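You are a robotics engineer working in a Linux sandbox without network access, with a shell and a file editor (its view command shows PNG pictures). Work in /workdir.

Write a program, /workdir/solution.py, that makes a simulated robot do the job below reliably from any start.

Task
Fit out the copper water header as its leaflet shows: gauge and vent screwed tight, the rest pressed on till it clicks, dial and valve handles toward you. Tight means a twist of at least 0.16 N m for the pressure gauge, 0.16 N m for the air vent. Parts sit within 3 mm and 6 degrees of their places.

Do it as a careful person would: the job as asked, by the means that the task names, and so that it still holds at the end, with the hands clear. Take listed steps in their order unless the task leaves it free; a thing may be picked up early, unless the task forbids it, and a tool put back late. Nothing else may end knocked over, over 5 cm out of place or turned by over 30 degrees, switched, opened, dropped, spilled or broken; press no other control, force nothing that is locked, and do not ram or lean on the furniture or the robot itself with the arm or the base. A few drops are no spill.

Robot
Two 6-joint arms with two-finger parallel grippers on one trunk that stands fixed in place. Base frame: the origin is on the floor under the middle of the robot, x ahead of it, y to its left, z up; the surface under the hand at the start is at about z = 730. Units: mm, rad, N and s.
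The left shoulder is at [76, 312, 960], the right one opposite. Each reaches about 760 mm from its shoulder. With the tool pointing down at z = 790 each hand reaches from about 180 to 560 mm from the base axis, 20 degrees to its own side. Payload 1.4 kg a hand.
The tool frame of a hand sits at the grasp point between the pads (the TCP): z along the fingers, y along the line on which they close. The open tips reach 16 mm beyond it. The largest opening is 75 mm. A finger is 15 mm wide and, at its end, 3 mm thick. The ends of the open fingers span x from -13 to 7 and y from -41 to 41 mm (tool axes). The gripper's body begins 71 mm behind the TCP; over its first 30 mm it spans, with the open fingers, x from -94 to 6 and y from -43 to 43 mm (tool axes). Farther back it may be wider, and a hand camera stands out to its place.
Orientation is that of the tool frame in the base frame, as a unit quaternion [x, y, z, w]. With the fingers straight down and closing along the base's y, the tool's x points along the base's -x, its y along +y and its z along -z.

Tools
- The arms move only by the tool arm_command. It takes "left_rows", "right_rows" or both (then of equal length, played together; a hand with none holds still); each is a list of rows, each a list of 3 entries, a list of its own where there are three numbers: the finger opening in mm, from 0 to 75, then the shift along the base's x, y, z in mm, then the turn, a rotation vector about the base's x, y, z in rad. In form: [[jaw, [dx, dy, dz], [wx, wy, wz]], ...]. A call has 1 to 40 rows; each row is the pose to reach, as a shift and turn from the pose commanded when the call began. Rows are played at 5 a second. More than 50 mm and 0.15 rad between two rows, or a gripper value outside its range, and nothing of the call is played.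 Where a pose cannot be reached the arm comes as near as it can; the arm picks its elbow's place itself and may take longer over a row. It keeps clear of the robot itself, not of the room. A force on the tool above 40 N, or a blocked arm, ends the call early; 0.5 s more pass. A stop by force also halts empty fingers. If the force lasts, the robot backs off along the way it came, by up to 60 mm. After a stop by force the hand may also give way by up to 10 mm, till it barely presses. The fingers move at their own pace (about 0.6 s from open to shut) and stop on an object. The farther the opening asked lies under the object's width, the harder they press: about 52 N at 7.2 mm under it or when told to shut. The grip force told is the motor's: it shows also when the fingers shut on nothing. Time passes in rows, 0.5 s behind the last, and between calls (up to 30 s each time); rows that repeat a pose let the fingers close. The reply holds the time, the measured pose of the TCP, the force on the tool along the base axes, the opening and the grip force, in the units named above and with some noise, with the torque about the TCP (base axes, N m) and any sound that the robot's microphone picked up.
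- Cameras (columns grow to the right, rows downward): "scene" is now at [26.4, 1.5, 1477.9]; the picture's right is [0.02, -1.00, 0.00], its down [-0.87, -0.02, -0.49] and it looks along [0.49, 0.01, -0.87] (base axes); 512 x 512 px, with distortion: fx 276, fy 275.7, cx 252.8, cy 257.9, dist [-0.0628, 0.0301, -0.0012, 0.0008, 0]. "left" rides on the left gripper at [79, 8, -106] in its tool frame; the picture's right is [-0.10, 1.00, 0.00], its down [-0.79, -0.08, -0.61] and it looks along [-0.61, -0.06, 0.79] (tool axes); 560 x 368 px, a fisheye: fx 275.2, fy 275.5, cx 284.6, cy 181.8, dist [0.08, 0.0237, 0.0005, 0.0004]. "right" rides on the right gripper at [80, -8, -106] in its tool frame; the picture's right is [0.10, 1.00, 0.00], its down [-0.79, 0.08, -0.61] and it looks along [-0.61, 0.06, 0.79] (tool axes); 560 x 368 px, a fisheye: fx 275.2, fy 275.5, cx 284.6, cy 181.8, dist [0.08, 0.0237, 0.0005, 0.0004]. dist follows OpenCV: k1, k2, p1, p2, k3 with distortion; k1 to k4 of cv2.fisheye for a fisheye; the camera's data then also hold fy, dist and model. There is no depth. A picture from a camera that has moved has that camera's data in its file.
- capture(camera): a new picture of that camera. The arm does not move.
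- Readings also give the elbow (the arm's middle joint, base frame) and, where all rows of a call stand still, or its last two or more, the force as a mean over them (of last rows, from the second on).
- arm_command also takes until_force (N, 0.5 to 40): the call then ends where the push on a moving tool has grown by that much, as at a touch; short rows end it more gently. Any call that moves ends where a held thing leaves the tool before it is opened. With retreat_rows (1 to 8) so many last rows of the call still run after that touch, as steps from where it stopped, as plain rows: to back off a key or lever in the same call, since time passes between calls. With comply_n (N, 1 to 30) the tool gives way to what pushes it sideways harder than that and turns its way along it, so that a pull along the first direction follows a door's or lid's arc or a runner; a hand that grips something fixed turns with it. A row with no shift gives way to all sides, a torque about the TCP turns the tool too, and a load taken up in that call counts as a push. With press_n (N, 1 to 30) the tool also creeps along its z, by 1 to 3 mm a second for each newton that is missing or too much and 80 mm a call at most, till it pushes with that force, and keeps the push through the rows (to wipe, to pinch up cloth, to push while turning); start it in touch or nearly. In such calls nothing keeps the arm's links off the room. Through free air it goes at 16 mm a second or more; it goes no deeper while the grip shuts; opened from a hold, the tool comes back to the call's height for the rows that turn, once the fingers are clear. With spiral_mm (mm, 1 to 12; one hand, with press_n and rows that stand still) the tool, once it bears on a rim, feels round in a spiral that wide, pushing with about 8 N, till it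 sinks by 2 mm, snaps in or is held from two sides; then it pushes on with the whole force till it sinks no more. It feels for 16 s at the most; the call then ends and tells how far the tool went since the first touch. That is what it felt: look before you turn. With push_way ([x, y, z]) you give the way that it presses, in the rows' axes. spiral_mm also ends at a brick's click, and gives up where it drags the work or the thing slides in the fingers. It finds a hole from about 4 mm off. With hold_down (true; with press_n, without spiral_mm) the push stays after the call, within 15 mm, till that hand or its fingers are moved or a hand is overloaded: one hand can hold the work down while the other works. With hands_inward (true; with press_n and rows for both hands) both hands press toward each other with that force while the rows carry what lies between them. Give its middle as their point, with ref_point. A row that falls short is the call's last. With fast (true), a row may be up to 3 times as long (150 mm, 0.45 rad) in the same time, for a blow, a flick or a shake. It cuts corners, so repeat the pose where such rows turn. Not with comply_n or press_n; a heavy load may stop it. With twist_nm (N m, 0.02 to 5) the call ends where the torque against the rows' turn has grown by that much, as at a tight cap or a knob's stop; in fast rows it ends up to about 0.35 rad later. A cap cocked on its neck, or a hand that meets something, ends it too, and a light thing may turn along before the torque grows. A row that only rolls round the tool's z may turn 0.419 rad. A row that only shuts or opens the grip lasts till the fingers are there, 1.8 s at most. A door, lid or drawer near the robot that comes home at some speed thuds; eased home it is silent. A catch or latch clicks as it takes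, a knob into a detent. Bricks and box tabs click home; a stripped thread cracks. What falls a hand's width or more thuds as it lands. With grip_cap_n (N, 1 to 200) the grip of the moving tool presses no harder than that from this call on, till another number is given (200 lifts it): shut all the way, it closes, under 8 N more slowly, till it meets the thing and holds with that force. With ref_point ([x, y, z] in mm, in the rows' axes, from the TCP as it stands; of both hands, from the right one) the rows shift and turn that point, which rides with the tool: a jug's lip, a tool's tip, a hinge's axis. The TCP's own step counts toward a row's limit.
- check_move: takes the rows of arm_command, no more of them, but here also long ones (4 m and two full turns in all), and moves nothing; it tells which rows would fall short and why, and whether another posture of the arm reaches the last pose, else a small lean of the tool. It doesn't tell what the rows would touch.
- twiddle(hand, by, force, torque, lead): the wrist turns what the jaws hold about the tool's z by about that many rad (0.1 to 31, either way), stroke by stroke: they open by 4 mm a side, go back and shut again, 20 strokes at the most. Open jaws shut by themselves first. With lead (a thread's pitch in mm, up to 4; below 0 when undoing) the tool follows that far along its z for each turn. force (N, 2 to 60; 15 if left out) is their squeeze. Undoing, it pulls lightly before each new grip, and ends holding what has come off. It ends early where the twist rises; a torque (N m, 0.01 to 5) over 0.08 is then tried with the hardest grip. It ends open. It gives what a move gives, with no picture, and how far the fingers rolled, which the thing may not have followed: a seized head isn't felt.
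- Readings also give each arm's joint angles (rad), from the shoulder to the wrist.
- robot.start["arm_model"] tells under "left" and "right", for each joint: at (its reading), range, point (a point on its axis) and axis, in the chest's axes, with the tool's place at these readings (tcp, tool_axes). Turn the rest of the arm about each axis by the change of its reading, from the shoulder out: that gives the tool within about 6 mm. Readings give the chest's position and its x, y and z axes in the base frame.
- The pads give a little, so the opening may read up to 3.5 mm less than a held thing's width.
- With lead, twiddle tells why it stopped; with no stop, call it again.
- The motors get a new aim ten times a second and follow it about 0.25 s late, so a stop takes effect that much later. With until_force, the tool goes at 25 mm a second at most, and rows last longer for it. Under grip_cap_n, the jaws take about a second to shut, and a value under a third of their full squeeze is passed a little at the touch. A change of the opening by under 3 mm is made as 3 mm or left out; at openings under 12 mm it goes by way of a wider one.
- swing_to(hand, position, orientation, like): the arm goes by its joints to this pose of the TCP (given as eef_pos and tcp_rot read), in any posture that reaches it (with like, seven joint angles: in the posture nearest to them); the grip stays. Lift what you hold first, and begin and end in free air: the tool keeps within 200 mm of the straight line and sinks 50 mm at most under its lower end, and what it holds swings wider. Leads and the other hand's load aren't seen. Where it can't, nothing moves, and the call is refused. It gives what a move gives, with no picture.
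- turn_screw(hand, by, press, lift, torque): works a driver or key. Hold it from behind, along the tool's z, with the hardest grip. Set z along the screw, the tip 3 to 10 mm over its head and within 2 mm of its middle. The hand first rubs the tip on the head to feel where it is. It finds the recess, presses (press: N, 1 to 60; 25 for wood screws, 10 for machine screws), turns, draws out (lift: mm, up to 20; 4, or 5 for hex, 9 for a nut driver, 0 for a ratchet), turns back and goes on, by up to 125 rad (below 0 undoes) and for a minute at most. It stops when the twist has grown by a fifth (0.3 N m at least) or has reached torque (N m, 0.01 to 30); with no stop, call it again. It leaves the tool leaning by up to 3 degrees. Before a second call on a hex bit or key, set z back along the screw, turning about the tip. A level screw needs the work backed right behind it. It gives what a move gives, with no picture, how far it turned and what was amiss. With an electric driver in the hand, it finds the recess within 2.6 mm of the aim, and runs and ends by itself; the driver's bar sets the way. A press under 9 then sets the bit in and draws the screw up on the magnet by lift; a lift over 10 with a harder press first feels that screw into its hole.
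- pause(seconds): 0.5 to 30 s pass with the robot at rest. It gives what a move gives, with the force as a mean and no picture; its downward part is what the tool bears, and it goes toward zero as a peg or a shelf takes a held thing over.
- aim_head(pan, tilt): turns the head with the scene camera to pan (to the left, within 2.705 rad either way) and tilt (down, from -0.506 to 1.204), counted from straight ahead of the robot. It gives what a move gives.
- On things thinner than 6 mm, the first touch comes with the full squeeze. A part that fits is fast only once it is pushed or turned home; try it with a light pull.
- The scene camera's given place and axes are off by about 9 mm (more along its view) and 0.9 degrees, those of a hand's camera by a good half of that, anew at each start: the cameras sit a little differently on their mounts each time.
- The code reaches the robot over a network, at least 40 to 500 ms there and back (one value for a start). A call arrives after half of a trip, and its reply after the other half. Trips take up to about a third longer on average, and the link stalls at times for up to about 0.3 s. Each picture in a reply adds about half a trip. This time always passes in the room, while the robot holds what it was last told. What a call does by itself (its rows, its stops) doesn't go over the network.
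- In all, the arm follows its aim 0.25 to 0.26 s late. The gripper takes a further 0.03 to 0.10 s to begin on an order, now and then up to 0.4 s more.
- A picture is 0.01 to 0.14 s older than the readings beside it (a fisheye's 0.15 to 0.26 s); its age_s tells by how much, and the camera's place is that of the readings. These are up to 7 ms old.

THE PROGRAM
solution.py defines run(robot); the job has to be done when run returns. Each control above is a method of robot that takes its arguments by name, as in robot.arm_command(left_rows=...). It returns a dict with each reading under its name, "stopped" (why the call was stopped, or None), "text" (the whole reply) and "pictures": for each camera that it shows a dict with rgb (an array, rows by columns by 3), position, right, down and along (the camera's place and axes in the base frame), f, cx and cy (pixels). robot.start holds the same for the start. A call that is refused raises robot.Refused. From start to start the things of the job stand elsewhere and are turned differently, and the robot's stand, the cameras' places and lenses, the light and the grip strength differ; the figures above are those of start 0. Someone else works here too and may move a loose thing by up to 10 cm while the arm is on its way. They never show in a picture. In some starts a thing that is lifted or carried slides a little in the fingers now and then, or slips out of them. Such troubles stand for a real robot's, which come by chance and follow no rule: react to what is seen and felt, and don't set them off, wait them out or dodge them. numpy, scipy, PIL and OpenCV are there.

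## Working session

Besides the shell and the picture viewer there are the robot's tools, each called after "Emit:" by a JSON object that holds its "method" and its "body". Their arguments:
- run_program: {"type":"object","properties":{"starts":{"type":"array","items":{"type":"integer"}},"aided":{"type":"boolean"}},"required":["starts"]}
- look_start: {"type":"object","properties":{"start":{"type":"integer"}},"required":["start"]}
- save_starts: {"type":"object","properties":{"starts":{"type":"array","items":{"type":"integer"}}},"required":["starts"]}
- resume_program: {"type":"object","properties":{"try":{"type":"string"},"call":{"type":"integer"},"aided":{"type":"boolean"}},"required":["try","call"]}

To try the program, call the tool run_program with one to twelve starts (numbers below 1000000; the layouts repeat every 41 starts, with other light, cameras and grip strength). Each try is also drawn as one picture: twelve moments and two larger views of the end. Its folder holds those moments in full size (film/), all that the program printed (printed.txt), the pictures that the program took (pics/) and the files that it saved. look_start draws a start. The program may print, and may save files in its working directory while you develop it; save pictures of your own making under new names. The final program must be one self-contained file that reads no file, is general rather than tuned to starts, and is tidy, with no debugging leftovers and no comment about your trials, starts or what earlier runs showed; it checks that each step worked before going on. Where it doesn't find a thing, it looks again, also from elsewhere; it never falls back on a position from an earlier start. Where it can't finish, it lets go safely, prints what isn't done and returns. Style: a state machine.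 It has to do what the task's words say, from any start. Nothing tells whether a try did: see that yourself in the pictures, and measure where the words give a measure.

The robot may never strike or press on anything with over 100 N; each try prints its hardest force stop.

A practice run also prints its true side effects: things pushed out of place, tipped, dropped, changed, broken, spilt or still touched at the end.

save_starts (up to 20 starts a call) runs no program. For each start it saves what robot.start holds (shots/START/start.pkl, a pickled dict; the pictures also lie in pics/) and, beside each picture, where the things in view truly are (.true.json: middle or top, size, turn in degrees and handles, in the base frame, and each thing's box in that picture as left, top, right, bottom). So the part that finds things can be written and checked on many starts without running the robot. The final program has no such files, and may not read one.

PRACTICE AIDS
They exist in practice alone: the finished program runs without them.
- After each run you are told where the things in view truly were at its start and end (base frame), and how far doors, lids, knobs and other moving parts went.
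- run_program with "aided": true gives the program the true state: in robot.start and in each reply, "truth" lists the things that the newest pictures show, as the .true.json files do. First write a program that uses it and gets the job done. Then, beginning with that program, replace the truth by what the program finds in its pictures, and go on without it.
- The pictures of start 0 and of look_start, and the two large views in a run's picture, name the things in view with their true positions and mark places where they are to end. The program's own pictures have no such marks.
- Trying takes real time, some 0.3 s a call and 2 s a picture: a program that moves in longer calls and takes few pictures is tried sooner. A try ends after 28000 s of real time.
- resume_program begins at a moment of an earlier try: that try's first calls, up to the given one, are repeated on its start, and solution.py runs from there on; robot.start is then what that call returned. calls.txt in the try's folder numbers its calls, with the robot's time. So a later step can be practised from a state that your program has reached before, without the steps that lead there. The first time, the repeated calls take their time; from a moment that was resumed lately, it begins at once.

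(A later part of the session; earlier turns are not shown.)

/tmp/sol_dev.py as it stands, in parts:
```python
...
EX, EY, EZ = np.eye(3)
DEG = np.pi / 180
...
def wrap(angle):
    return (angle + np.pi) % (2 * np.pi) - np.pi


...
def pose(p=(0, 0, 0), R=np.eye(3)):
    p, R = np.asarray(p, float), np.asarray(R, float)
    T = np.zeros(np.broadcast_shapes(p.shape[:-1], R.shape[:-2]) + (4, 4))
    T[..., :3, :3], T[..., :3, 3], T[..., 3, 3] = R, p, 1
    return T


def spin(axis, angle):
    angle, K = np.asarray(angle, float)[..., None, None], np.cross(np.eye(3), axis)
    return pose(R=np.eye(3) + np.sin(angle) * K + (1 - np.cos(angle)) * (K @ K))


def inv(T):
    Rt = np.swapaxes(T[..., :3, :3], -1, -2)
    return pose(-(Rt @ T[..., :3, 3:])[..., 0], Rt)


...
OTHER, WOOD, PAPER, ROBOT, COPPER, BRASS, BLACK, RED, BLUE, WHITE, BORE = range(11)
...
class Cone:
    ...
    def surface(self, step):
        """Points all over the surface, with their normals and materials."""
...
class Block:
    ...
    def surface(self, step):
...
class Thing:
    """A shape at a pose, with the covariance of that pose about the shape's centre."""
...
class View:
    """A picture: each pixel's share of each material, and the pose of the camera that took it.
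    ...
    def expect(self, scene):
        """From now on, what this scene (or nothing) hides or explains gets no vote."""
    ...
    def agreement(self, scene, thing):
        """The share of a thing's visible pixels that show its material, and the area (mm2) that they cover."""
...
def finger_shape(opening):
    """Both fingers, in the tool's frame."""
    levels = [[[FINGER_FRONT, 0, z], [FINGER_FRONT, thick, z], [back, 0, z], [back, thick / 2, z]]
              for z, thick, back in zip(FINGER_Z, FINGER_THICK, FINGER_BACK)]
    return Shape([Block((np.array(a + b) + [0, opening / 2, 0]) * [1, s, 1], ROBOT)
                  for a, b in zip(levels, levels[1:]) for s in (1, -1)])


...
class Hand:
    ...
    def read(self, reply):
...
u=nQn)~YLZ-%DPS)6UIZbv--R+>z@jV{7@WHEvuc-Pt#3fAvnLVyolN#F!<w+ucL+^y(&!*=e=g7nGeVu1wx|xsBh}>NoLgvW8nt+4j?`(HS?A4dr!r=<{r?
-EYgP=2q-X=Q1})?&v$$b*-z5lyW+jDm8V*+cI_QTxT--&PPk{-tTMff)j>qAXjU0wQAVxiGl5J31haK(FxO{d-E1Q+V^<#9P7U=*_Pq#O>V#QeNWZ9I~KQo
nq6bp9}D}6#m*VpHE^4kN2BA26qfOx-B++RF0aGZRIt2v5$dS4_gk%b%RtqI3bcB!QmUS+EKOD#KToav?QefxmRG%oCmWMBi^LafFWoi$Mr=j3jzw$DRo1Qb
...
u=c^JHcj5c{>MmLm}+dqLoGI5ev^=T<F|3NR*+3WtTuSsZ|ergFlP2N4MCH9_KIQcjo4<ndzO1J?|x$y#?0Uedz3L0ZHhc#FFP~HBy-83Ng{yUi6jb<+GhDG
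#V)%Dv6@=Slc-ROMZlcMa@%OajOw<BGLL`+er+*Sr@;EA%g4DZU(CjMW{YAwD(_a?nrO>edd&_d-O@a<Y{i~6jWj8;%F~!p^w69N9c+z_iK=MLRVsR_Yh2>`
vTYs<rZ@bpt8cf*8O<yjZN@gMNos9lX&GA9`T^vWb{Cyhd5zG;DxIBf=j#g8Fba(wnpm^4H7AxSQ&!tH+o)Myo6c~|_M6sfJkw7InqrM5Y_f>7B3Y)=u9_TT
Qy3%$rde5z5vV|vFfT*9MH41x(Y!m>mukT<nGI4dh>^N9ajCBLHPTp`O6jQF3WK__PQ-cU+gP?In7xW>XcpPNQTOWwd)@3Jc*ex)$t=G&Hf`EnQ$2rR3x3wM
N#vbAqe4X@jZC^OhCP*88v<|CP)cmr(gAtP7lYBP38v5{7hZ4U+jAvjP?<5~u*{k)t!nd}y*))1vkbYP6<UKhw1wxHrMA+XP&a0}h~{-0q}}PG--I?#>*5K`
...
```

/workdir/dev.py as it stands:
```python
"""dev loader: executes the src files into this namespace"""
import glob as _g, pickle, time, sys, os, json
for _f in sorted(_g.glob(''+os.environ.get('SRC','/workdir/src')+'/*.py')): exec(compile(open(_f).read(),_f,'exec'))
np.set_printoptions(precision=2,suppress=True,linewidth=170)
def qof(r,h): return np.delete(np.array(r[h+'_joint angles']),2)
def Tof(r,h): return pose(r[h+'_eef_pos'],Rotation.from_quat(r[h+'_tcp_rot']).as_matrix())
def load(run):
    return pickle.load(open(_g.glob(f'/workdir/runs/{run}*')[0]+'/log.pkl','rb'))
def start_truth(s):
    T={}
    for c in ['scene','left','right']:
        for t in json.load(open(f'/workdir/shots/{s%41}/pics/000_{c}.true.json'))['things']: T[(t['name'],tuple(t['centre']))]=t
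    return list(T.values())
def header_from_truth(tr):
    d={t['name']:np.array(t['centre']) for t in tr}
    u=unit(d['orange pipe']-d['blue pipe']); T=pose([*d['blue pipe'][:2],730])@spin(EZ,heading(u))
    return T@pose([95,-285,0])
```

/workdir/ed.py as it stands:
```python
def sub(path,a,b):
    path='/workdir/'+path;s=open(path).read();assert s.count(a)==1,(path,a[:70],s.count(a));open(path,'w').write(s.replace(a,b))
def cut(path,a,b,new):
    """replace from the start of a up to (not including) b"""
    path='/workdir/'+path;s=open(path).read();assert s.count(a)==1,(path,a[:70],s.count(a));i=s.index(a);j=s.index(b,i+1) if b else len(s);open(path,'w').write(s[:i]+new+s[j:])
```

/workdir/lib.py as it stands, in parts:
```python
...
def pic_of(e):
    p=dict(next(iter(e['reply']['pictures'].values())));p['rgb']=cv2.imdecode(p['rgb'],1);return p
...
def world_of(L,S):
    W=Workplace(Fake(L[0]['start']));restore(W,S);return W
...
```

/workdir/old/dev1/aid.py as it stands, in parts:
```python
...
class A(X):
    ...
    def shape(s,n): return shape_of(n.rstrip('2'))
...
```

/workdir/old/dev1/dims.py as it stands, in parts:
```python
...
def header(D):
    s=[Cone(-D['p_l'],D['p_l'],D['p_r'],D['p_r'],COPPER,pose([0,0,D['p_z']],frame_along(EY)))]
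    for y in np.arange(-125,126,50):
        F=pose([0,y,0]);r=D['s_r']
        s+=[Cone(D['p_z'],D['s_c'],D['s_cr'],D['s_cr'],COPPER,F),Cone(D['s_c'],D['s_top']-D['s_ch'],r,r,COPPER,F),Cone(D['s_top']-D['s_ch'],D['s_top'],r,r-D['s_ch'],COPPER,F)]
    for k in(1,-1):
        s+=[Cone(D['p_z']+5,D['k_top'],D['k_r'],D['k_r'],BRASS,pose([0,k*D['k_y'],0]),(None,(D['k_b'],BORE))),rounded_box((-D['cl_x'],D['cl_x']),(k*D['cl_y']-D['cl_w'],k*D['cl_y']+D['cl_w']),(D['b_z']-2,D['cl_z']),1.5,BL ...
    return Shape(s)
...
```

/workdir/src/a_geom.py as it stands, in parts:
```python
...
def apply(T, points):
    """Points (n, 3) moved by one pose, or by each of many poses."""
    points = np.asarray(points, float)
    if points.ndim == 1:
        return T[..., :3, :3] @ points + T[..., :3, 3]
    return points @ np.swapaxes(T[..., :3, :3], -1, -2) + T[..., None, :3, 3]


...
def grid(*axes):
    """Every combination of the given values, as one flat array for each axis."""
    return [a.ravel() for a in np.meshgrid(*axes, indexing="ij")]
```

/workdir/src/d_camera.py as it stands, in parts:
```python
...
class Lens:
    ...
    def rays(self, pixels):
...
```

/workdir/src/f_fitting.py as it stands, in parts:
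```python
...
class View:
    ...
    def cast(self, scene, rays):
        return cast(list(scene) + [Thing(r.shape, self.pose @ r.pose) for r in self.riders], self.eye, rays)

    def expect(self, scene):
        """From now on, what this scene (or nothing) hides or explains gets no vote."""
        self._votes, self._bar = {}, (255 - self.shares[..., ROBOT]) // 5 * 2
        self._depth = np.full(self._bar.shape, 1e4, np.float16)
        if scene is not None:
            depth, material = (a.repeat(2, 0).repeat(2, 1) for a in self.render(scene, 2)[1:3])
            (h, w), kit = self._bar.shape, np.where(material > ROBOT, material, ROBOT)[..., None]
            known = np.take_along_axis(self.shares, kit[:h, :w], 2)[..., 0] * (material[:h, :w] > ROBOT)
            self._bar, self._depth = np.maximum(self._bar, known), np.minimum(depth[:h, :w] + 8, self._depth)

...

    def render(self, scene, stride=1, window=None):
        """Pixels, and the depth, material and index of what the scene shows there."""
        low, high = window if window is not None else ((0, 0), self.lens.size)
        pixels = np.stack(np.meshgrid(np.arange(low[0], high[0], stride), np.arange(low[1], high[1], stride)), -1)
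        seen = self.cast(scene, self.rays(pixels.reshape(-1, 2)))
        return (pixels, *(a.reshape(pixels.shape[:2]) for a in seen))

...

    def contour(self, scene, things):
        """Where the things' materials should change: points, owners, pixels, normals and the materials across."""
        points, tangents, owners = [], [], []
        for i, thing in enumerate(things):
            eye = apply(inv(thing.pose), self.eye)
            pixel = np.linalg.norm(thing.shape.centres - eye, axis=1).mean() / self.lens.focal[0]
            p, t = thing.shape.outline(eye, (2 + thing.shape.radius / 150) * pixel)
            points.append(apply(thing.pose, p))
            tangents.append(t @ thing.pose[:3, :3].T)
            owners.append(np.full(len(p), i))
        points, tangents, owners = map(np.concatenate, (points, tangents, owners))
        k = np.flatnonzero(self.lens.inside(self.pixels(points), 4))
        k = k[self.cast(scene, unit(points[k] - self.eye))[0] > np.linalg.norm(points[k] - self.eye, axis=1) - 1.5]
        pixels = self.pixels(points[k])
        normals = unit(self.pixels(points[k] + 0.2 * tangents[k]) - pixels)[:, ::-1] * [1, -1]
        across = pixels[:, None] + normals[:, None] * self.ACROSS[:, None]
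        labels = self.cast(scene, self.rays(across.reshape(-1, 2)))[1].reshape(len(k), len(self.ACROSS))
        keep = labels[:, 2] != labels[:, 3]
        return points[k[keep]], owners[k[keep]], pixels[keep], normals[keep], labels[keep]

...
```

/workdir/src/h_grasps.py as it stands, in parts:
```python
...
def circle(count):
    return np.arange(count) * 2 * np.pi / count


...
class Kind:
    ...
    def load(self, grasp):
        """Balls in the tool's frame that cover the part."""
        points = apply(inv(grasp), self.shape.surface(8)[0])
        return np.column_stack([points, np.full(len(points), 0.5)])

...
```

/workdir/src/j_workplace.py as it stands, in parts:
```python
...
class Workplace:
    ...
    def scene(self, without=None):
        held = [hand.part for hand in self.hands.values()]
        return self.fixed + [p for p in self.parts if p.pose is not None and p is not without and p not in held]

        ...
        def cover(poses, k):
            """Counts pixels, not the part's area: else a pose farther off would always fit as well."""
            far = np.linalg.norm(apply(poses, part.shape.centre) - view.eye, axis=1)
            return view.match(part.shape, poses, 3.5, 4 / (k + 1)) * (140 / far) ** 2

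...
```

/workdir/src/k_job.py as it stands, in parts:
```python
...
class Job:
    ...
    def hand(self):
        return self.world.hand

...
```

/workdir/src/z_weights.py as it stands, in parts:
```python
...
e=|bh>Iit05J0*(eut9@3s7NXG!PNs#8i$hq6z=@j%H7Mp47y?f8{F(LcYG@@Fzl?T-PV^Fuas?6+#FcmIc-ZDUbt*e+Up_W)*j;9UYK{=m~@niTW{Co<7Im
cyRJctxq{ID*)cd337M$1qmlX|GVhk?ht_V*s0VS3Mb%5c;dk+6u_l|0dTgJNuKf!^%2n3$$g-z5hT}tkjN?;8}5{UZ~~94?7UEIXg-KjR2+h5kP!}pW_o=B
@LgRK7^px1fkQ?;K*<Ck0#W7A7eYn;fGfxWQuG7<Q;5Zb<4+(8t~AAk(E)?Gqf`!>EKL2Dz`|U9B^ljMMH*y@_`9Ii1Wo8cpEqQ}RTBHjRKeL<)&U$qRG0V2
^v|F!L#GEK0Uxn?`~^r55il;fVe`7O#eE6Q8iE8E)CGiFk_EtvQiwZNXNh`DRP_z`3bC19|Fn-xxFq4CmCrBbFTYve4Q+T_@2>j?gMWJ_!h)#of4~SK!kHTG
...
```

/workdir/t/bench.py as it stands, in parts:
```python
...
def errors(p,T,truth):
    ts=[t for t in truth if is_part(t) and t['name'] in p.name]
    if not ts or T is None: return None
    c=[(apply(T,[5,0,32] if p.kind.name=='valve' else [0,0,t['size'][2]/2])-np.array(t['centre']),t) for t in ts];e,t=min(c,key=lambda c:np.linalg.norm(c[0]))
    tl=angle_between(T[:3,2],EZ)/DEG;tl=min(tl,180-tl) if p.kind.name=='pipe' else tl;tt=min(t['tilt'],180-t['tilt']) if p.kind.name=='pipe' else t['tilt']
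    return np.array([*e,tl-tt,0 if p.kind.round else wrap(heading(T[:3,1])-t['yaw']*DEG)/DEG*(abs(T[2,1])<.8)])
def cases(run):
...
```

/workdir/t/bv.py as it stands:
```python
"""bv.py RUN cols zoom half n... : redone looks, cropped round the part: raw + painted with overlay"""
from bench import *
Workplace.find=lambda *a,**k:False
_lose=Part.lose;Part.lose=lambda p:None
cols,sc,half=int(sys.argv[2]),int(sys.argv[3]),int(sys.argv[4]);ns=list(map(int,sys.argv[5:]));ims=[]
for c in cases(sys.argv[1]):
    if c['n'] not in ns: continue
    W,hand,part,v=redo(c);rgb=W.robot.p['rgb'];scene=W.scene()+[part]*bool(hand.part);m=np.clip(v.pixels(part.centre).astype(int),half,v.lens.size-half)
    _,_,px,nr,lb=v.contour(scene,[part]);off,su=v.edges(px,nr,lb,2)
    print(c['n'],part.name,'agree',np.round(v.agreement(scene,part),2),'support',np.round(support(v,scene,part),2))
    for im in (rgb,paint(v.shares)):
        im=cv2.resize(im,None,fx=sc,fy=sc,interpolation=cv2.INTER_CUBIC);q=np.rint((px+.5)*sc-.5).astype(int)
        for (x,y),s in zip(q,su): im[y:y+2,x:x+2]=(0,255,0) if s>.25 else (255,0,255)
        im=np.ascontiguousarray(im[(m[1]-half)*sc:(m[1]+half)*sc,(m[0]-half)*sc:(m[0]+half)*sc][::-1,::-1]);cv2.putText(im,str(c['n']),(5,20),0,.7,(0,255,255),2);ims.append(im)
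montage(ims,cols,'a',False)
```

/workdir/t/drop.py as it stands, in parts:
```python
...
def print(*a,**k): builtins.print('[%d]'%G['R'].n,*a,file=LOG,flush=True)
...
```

```bash
cd /workdir && sed -n 80,140p lib.py; cat > t/tf.py <<'EOF'
"""tf.py out.pkl step RUN...: spin scores of the current valve in recorded looks"""
from bench import *
out=[]
for run in sys.argv[3:]:
    cs=[c for c in cases(run) if c['cur'] is not None and 4<=c['cur']<8 and c['state'] not in('SURVEY','INSPECT')]
    for c in cs[::int(sys.argv[2])]:
        W=world_of(c['L'],c['old']['world']);part=W.parts[c['cur']];hand=W.hands[c['side']]
        if part.pose is None: continue
        v=View(pic_of(c['cap']),c['old']['view']);v.riders=[Thing(finger_shape(round(hand.width,1)),hand.fingers.pose)]
        D=c['H']@inv(W.header.pose);e=errors(part,D@part.pose,c['cap']['reply'].get('truth') or [])
        t0=time.process_time();scene=W.scene(part);sc=[]
        for T in part.pose@spin(EZ,circle(24)):
            t=Thing(part.shape,T);sc.append(v.agreement(scene+[t],t))
        out.append(dict(run=run,n=c['n'],name=part.name,state=c['state'],caller=c['caller'],held=bool(hand.part),e=e,sc=np.array(sc),dt=time.process_time()-t0,T=part.pose,far=np.linalg.norm(part.centre-v.eye)))
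pickle.dump(out,open(sys.argv[1],'wb'))
EOF
(time ./py t/tf.py /tmp/tf1.pkl 1 064_start357 064_start329 061_start287 061_start289) 2>&1 | tail -5 &
(time ./py t/tf.py /tmp/tf2.pkl 1 064_start360 064_start349 061_start290 061_start293 061_start310) 2>&1 | tail -5; wait
```

```text
import glob
def reclog(run): return read_log(rundir(run)+'/rec.pkl')
def pic_of(e):
    p=dict(next(iter(e['reply']['pictures'].values())));p['rgb']=cv2.imdecode(p['rgb'],1);return p
def looks(L):
    """list of dict(n,p,side,before,after,view)"""
    out=[]
    for e in L:
        if e.get('call')=='capture': out.append(dict(n=e['n'],e=e,side=e['args']['camera'],before=e['before'],after=None,view=None))
        elif 'view' in e and out: out[-1].update(after=e['world'],view=e['view'])
    return out
def world_of(L,S):
    W=Workplace(Fake(L[0]['start']));restore(W,S);return W
def cam_of(W,k,p=None):
    p=p or pic_of(k['e'])
    if k['side']=='scene': return Cam(p,stated_pose(p))
    h=W.hands[k['side']];v=Cam(p,k['view']);v.riders=[Thing(finger_shape(round(h.width,1)),h.fingers.pose)]
    return v

real	3m40.:00s
user	3m25.687s
sys	0m3.390s

real	3m56.012s
user	3m37.429s
sys	0m3.107s
```

```bash
cd /workdir && cat > t/tfs.py <<'EOF'
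from lib import *
R=sum([pickle.load(open(f,'rb')) for f in sys.argv[1:]],[])
print(len(R),'dt',np.mean([r['dt'] for r in R]))
good=[];
for r in R:
    s=r['sc'][:,1]*(r['sc'][:,0]-.5);far=np.abs(wrap(circle(24)))>20*DEG
    gain=s[far].max()-s[~far].max();k=np.flatnonzero(far)[s[far].argmax()];e=r['e']
    if e is None: continue
    wrong=abs(e[4])>20
    if wrong or gain>8: print(r['run'][4:],r['n'],r['name'],r['state'],r['caller'],'held' if r['held'] else '','far %.0f'%r['far'],e.round(0),'z %.2f'%r['T'][2,2],'gain %.0f at %d'%(gain,k*15),'share %.2f area %.0f'%tuple(r['sc'][0]),'WRONG'*wrong)
    else: good.append(gain)
print(np.percentile(good,[5,25,50,75,95]))
EOF
./py t/tfs.py /tmp/tf1.pkl /tmp/tf2.pkl
```

```text
885 dt 0.19223674954463318Traceback (most recent call last):
  File "/workdir/t/tfs.py", line 10, in <module>
    if wrong or gain>8: print(r['run'][4:],r['n'],r['name'],r['state'],r['caller'],'held' if r['held'] else '','far %.0f'%r['far'],e.round(0),'z %.2f'%r['T'][2,2],'gain %.0f at %d'%(gain,k*15),'share %.2f area %.0f'%tuple(r['sc'][0]),'WRONG'*wrong)
                                                                                                                                                                                                                                          ~~~~~~~^~~~~~
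TypeError: can't multiply sequence by non-int of type 'numpy.bool'
```

```bash
cd /workdir && sed -i "s/'WRONG'\*wrong/'WRONG'*bool(wrong)/" t/tfs.py && ./py t/tfs.py /tmp/tf1.pkl /tmp/tf2.pkl
```

```text
885 dt 0.19223674954463318
start357 1411 orange valve PICK pick held far 173 [-1. -1. -1. -0.  0.] z 0.00 gain 11 at 135 share 0.90 area 671 
start357 1551 white valve PICK follow  far 179 [ 6.  0.  0.  1. 77.] z 1.00 gain 214 at 285 share 0.81 area 1694 WRONG
start357 1553 white valve PICK follow  far 155 [ 6.  0.  0.  1. 77.] z 1.00 gain 235 at 285 share 0.80 area 1689 WRONG
start357 1561 white valve PICK pick held far 141 [ 7. -1.  0. -0. 76.] z 1.00 gain 243 at 285 share 0.79 area 1640 WRONG
start357 1570 white valve PICK follow  far 194 [  -5.    4.    6.   -0. -179.] z 0.01 gain 106 at 225 share 0.83 area 1165 WRONG
start357 1572 white valve PICK follow  far 176 [  -6.    3.    6.   -0. -179.] z 0.01 gain 80 at 225 share 0.82 area 985 WRONG
start357 1576 white valve PICK pick held far 167 [  -6.    3.    7.   -1. -179.] z 0.01 gain 24 at 75 share 0.82 area 846 WRONG
start357 1578 white valve CARRY watch_load held far 167 [ -9.   4.   0.  -1. 138.] z 1.00 gain 39 at 225 share 0.84 area 846 WRONG
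start357 1584 white valve PUT_DOWN let_go  far 207 [ -9.   3.   0.   1. 138.] z 1.00 gain 64 at 225 share 0.81 area 986 WRONG
start357 1587 white valve PICK follow  far 177 [ -9.   4.  -0.   1. 137.] z 1.00 gain 150 at 225 share 0.86 area 1321 WRONG
start357 1589 white valve PICK follow  far 150 [ -9.   4.  -1.   0. 137.] z 1.00 gain 171 at 225 share 0.85 area 1343 WRONG
start357 1594 white valve PICK pick held far 136 [ -8.   4.  -0.  -0. 142.] z 1.00 gain 171 at 165 share 0.85 area 1331 WRONG
start357 1596 white valve CARRY watch_load held far 137 [ -8.  -3.  -1.   0. 143.] z 1.00 gain 168 at 195 share 0.85 area 1334 WRONG
start357 1598 white valve SET_ON watch_load held far 136 [ -9.  -3.  -1.   0. 143.] z 1.00 gain 168 at 210 share 0.85 area 1333 WRONG
start357 1613 white valve PRESS straighten held far 136 [ -9.  -3.  -0.   0. 142.] z 1.00 gain 169 at 195 share 0.85 area 1331 WRONG
start357 1616 white valve PRESS let_go  far 171 [ -9.  -3.   0.   1. 142.] z 1.00 gain 134 at 195 share 0.86 area 1324 WRONG
start357 1618 white valve CHECK look_at  far 191 [-10.  -3.   0.   1. 142.] z 1.00 gain 165 at 210 share 0.86 area 1407 WRONG
start329 2026 white valve PICK follow  far 149 [ 0.  0. -0.  0.  0.] z 1.00 gain 22 at 210 share 0.89 area 1564 
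start360 808 orange valve PICK follow  far 160 [ 1. -0. -1. -0.  0.] z 0.01 gain 96 at 270 share 0.96 area 1553 
start349 1063 white valve CARRY watch_load held far 148 [ 1.  0. -0.  0. -2.] z 1.00 gain 16 at 315 share 0.89 area 1777 
start349 1432 red valve PICK pick held far 158 [ 1. -1. -2. -0. -0.] z 0.00 gain 10 at 165 share 0.91 area 1229 
start310 495 orange valve PICK follow  far 204 [ 1. -1. -1. -1.  0.] z 0.01 gain 12 at 105 share 0.12 area 35 
[-148.35 -114.68  -62.64  -34.56    0.  ]
```

```bash
cd /workdir && ./py t/bv.py 064_start360 2 4 60 806 808 && cp v/a.png v/b.png; ./py t/ev.py 064_start360 800 830 | cut -c1-200; ./py t/bv.py 064_start329 2 4 60 2026
```

```text
806 orange valve agree [   0.95 1664.43] support [  0.87 341.  ]
808 orange valve agree [   0.96 1552.93] support [  0.91 345.  ]
800 PICK follow l sure 0.82 orange valve [-0.49 -0.45 -0.08] tilt 89.8/90.0 yaw 0.9 foot -2
806 PICK follow r sure 0.91 orange valve [ 0.69 -0.54 -1.14] tilt 90.0/90.0 yaw 0.5 foot -2
808 PICK follow r sure 0.87 orange valve [ 0.7  -0.39 -0.89] tilt 89.7/90.0 yaw 1.9 foot -2
812 PICK pick r sure 0.86 orange valve held 0.87 [ 1.37 -0.64 -0.55] tilt 90.7/91.0 yaw -0.5 foot 23
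814 CARRY watch_load r sure 0.96 orange valve held 0.99 [ 0.71  0.45 -0.38] tilt 89.9/90.0 yaw -0.4 foot 22
821 PUT_DOWN let_go r sure 0.97 orange valve [-0.07  0.07 -0.36] tilt 89.1/90.0 yaw -1.3 foot -7
823 SEEK look_at r sure 0.95 red valve LOST
827 SEEK look_at l sure 0.98 red valve LOST
2026 white valve agree [   0.89 1564.  ] support [  0.9 310. ]
```

View /workdir/v/b.png

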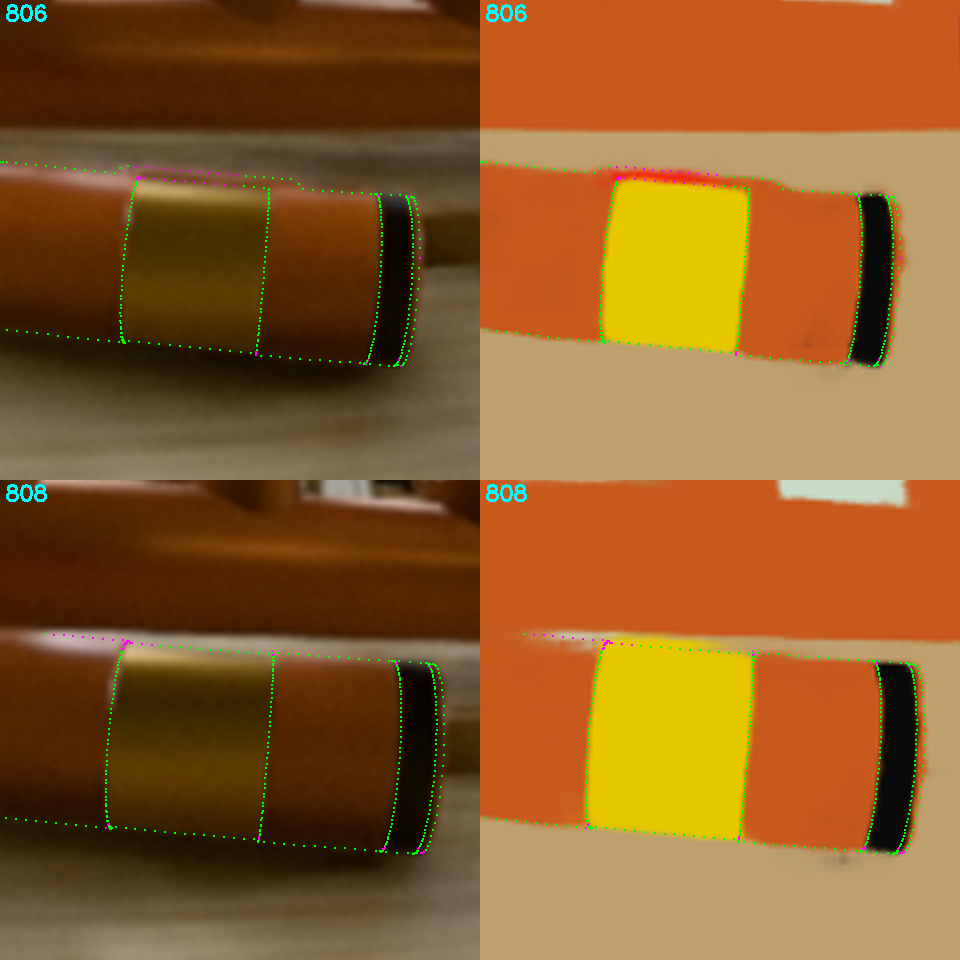

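View /workdir/v/a.png

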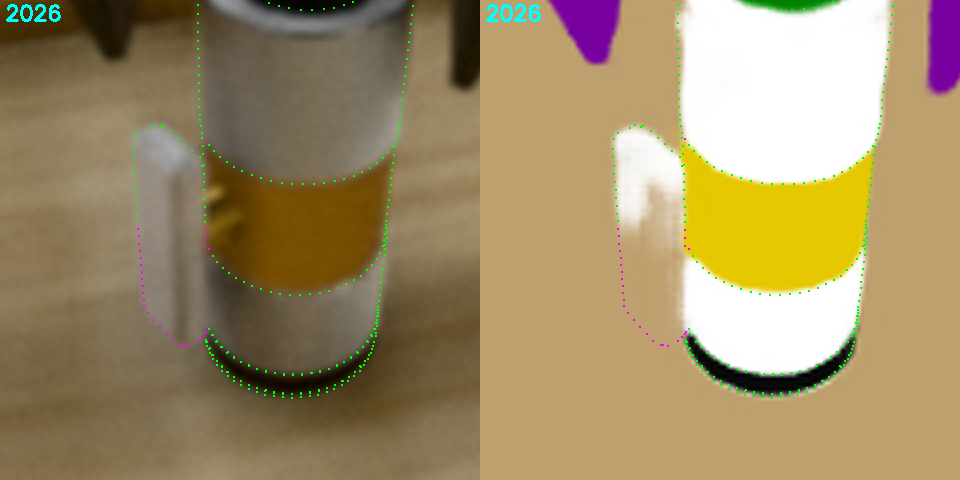

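```bash
cd /workdir && rm -rf old/s9 && cp -r src old/s9 && cat > /tmp/e.py <<'EOF'
from ed import *
f='src/f_fitting.py'
cut(f,'    def render(self, scene, stride=1, window=None):','    def contour(self, scene, things):','''    def likeness(self, shape, poses):
        """As match, for a few poses at one place, but pixel by pixel: what the shape hides of itself gets no vote."""
        pixels, stride = self.window(apply(poses, shape.surface(6)[0]).reshape(-1, 3), 70)
        (u, v), rays, sums = pixels.T, self.rays(pixels), []
        for T in poses:
            depth, material, _ = cast([Thing(shape, T)], self.eye, rays)
            k = np.flatnonzero(depth < self._depth[v, u])
            votes = self.shares[v[k], u[k], material[k]] / 255 - self._bar[v[k], u[k]] / 255
            sums.append(votes @ (depth[k] * stride / self.lens.focal[0]) ** 2)
        return np.array(sums)

    def window(self, points, most):
        """A grid of pixels, so many across at the most, that covers where the points are seen; and its stride."""
        px = self.pixels(points)
        low, high = np.clip([px.min(0) - 4, px.max(0) + 5], 0, self.lens.size).astype(int)
        stride = 1 + (high - low).max() // most
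        return np.stack(grid(*(np.arange(a, b, stride) for a, b in zip(low, high))), 1), stride

    def agreement(self, scene, thing):
        """The share of a thing's visible pixels that show its material, and the area (mm2) that they cover."""
        pixels, stride = self.window(apply(thing.pose, thing.shape.surface(6)[0]), 100)
        depth, material, index = self.cast(scene, self.rays(pixels))
        own = index == scene.index(thing)
        shares = self.shares[pixels[own, 1], pixels[own, 0]] / 255
        free = 1 - shares[:, ROBOT]
        area = (free * (depth[own] * stride / self.lens.focal[0]) ** 2).sum()
        return shares[np.arange(len(shares)), material[own]].sum() / (free.sum() + 1e-6), area

''')
sub(f,'''            depth, material = (a.repeat(2, 0).repeat(2, 1) for a in self.render(scene, 2)[1:3])
            (h, w), kit = self._bar.shape, np.where(material > ROBOT, material, ROBOT)[..., None]
''','''            h, w = self._bar.shape
            pixels = np.stack(np.meshgrid(np.arange(0, w, 2), np.arange(0, h, 2)), -1)
            depth, material, _ = (a.reshape(pixels.shape[:2]).repeat(2, 0).repeat(2, 1)
                                  for a in self.cast(scene, self.rays(pixels.reshape(-1, 2))))
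            kit = np.where(material > ROBOT, material, ROBOT)[..., None]
''')
EOF
PYTHONPATH=. ./py /tmp/e.py; grep -n "render(" src/*.py t/*.py lib.py | head; grep -n "def grid" -A4 src/a_geom.py; grep -n "def spread_of" -A10 src/a_geom.py; cat src/d_camera.py | sed -n 1,47p; cat ed.py
```

```text
113:def grid(*axes):
114-    """Every combination of the given values, as one flat array for each axis."""
115-    return [a.ravel() for a in np.meshgrid(*axes, indexing="ij")]
78:def spread_of(shift, turn_, axes=np.eye(3)):
79-    """The covariance of a [shift, turn] with these standard deviations along the axes."""
80-    return block_diag(*(axes[:3, :3] @ np.diag(np.broadcast_to(a, 3) ** 2) @ axes[:3, :3].T for a in (shift, turn_)))
81-
82-
83-def difference(T, origin, centre):
84-    """The [shift, turn] that nudge needs to bring origin to T."""
85-    motion = T @ inv(origin)
86-    return np.concatenate([apply(motion, centre) - centre, rotvec_of(motion)], -1)
87-
88-
# --------------------------------------------------------------------------
# Cameras
# --------------------------------------------------------------------------

class Lens:
    """Maps between pixels and directions in the camera's frame (x right, y down, z ahead)."""

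    def __init__(self, picture):
        self.focal = np.array([picture["f"], picture["fy"]], np.float32)
        self.middle = np.array([picture["cx"], picture["cy"]], np.float32)
        self.dist, self.fisheye = [float(k) for k in picture["dist"]], picture["model"] == "fisheye"
        self.size = np.array(picture["rgb"].shape[1::-1])

    def _bend(self, x, y):
        k, r2 = self.dist, x * x + y * y
        if self.fisheye:
            gain = 1 + r2 * (k[0] + r2 * (k[1] + r2 * (k[2] + r2 * k[3])))
            return np.stack([x * gain, y * gain], -1)
        gain = 1 + r2 * (k[0] + r2 * (k[1] + r2 * k[4]))
        return np.stack([x * gain + 2 * k[2] * x * y + k[3] * (r2 + 2 * x * x),
                         y * gain + 2 * k[3] * x * y + k[2] * (r2 + 2 * y * y)], -1)

    def pixels(self, points):
        x, y, z = points[..., 0], points[..., 1], points[..., 2]
        if self.fisheye:
            r = np.hypot(x, y) + 1e-9
            scale = np.arctan2(r, z) / r
        else:
            scale = 1 / np.maximum(z, 0.3 * np.hypot(x, y) + 1e-6)
        return self._bend(x * scale, y * scale) * self.focal + self.middle

    def rays(self, pixels):
        goal = (np.asarray(pixels, float) - self.middle) / self.focal
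        p = goal.copy()
        for _ in range(8):
            p += 0.85 * (goal - self._bend(p[..., 0], p[..., 1]))
        if self.fisheye:
            a = np.linalg.norm(p, axis=-1, keepdims=True) + 1e-9
            return np.concatenate([p * np.sin(a) / a, np.cos(a)], -1)
        return unit(np.concatenate([p, np.ones_like(p[..., :1])], -1))

    def inside(self, pixels, margin=0):
        return ((pixels >= margin) & (pixels <= self.size - 1 - margin)).all(-1)


def stated_pose(picture):
    return rigid(pose(picture["position"], np.transpose([picture["right"], picture["down"], picture["along"]])))
def sub(path,a,b):
    path='/workdir/'+path;s=open(path).read();assert s.count(a)==1,(path,a[:70],s.count(a));open(path,'w').write(s.replace(a,b))
def cut(path,a,b,new):
    """replace from the start of a up to (not including) b"""
    path='/workdir/'+path;s=open(path).read();assert s.count(a)==1,(path,a[:70],s.count(a));i=s.index(a);j=s.index(b,i+1) if b else len(s);open(path,'w').write(s[:i]+new+s[j:])
```

```bash
cd /workdir && ./py - <<'EOF'
import re
s=open('/workdir/t/tf.py').read()
a=s.index("        t0=time.process_time()");b=s.index("        out.append")
s=s[:a]+"        t0=time.process_time();v.expect(W.scene(part));t1=time.process_time();sc=v.likeness(part.shape,part.pose@spin(EZ,circle(36)));low=apply(part.pose@spin(EZ,circle(36)),part.shape.surface(6)[0])[...,2].min(1)\n"+s[b:].replace("dt=time.process_time()-t0","dt=(t1-t0,time.process_time()-t1),low=low")
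open('/workdir/t/tf.py','w').write(s)
EOF
cat > t/tfs.py <<'EOF'
from lib import *
R=sum([pickle.load(open(f,'rb')) for f in sys.argv[1:]],[])
print(len(R),'dt',np.mean([r['dt'] for r in R],0))
good=[];
for r in R:
    s=r['sc'].copy();far=np.abs(wrap(circle(36)))>25*DEG;s[far&(r['low']<727)]=-1e4
    gain=s[far].max()-s[~far].max();k=np.flatnonzero(far)[s[far].argmax()];e=r['e']
    if e is None: continue
    wrong=abs(e[4])>20
    if wrong or gain>8: print(r['run'][4:],r['n'],r['name'],r['state'],r['caller'],'held' if r['held'] else '','far %.0f'%r['far'],e.round(0),'z %.2f'%r['T'][2,2],'gain %.0f at %d'%(gain,k*10),'own %.0f'%r['sc'][0],'WRONG'*bool(wrong))
    else: good.append(gain)
print(np.percentile(good,[5,25,50,75,95]))
EOF
(./py t/tf.py /tmp/tf1.pkl 1 064_start357 064_start329 061_start287 061_start289 061_start305) 2>&1 | tail -5 &
(./py t/tf.py /tmp/tf2.pkl 1 064_start360 064_start349 061_start290 061_start293 061_start310 064_start359) 2>&1 | tail -5; wait; ./py t/tfs.py /tmp/tf1.pkl /tmp/tf2.pkl
```

```text
1094 dt [0.07 0.04]
start357 1551 white valve PICK follow  far 179 [ 6.  0.  0.  1. 77.] z 1.00 gain 203 at 280 own 697 WRONG
start357 1553 white valve PICK follow  far 155 [ 6.  0.  0.  1. 77.] z 1.00 gain 211 at 280 own 682 WRONG
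start357 1561 white valve PICK pick held far 141 [ 7. -1.  0. -0. 76.] z 1.00 gain 205 at 280 own 650 WRONG
start357 1570 white valve PICK follow  far 194 [  -5.    4.    6.   -0. -179.] z 0.01 gain 114 at 220 own 488 WRONG
start357 1572 white valve PICK follow  far 176 [  -6.    3.    6.   -0. -179.] z 0.01 gain 87 at 220 own 389 WRONG
start357 1576 white valve PICK pick held far 167 [  -6.    3.    7.   -1. -179.] z 0.01 gain 37 at 80 own 299 WRONG
start357 1578 white valve CARRY watch_load held far 167 [ -9.   4.   0.  -1. 138.] z 1.00 gain 49 at 220 own 339 WRONG
start357 1584 white valve PUT_DOWN let_go  far 207 [ -9.   3.   0.   1. 138.] z 1.00 gain 65 at 220 own 384 WRONG
start357 1587 white valve PICK follow  far 177 [ -9.   4.  -0.   1. 137.] z 1.00 gain 139 at 220 own 603 WRONG
start357 1589 white valve PICK follow  far 150 [ -9.   4.  -1.   0. 137.] z 1.00 gain 139 at 220 own 610 WRONG
start357 1594 white valve PICK pick held far 136 [ -8.   4.  -0.  -0. 142.] z 1.00 gain 130 at 160 own 607 WRONG
start357 1596 white valve CARRY watch_load held far 137 [ -8.  -3.  -1.   0. 143.] z 1.00 gain 129 at 190 own 613 WRONG
start357 1598 white valve SET_ON watch_load held far 136 [ -9.  -3.  -1.   0. 143.] z 1.00 gain 131 at 200 own 609 WRONG
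start357 1613 white valve PRESS straighten held far 136 [ -9.  -3.  -0.   0. 142.] z 1.00 gain 131 at 180 own 612 WRONG
start357 1616 white valve PRESS let_go  far 171 [ -9.  -3.   0.   1. 142.] z 1.00 gain 121 at 170 own 603 WRONG
start357 1618 white valve CHECK look_at  far 191 [-10.  -3.   0.   1. 142.] z 1.00 gain 151 at 220 own 654 WRONG
start305 611 blue valve PICK pick held far 123 [ 5.  3. -1.  4.  0.] z -0.01 gain 43 at 140 own -33 
start349 1063 white valve CARRY watch_load held far 148 [ 1.  0. -0.  0. -2.] z 1.00 gain 32 at 280 own 816 
start310 495 orange valve PICK follow  far 204 [ 1. -1. -1. -1.  0.] z 0.01 gain 13 at 110 own -11 
[-145.94 -119.91  -81.41  -44.34   -0.44]
```

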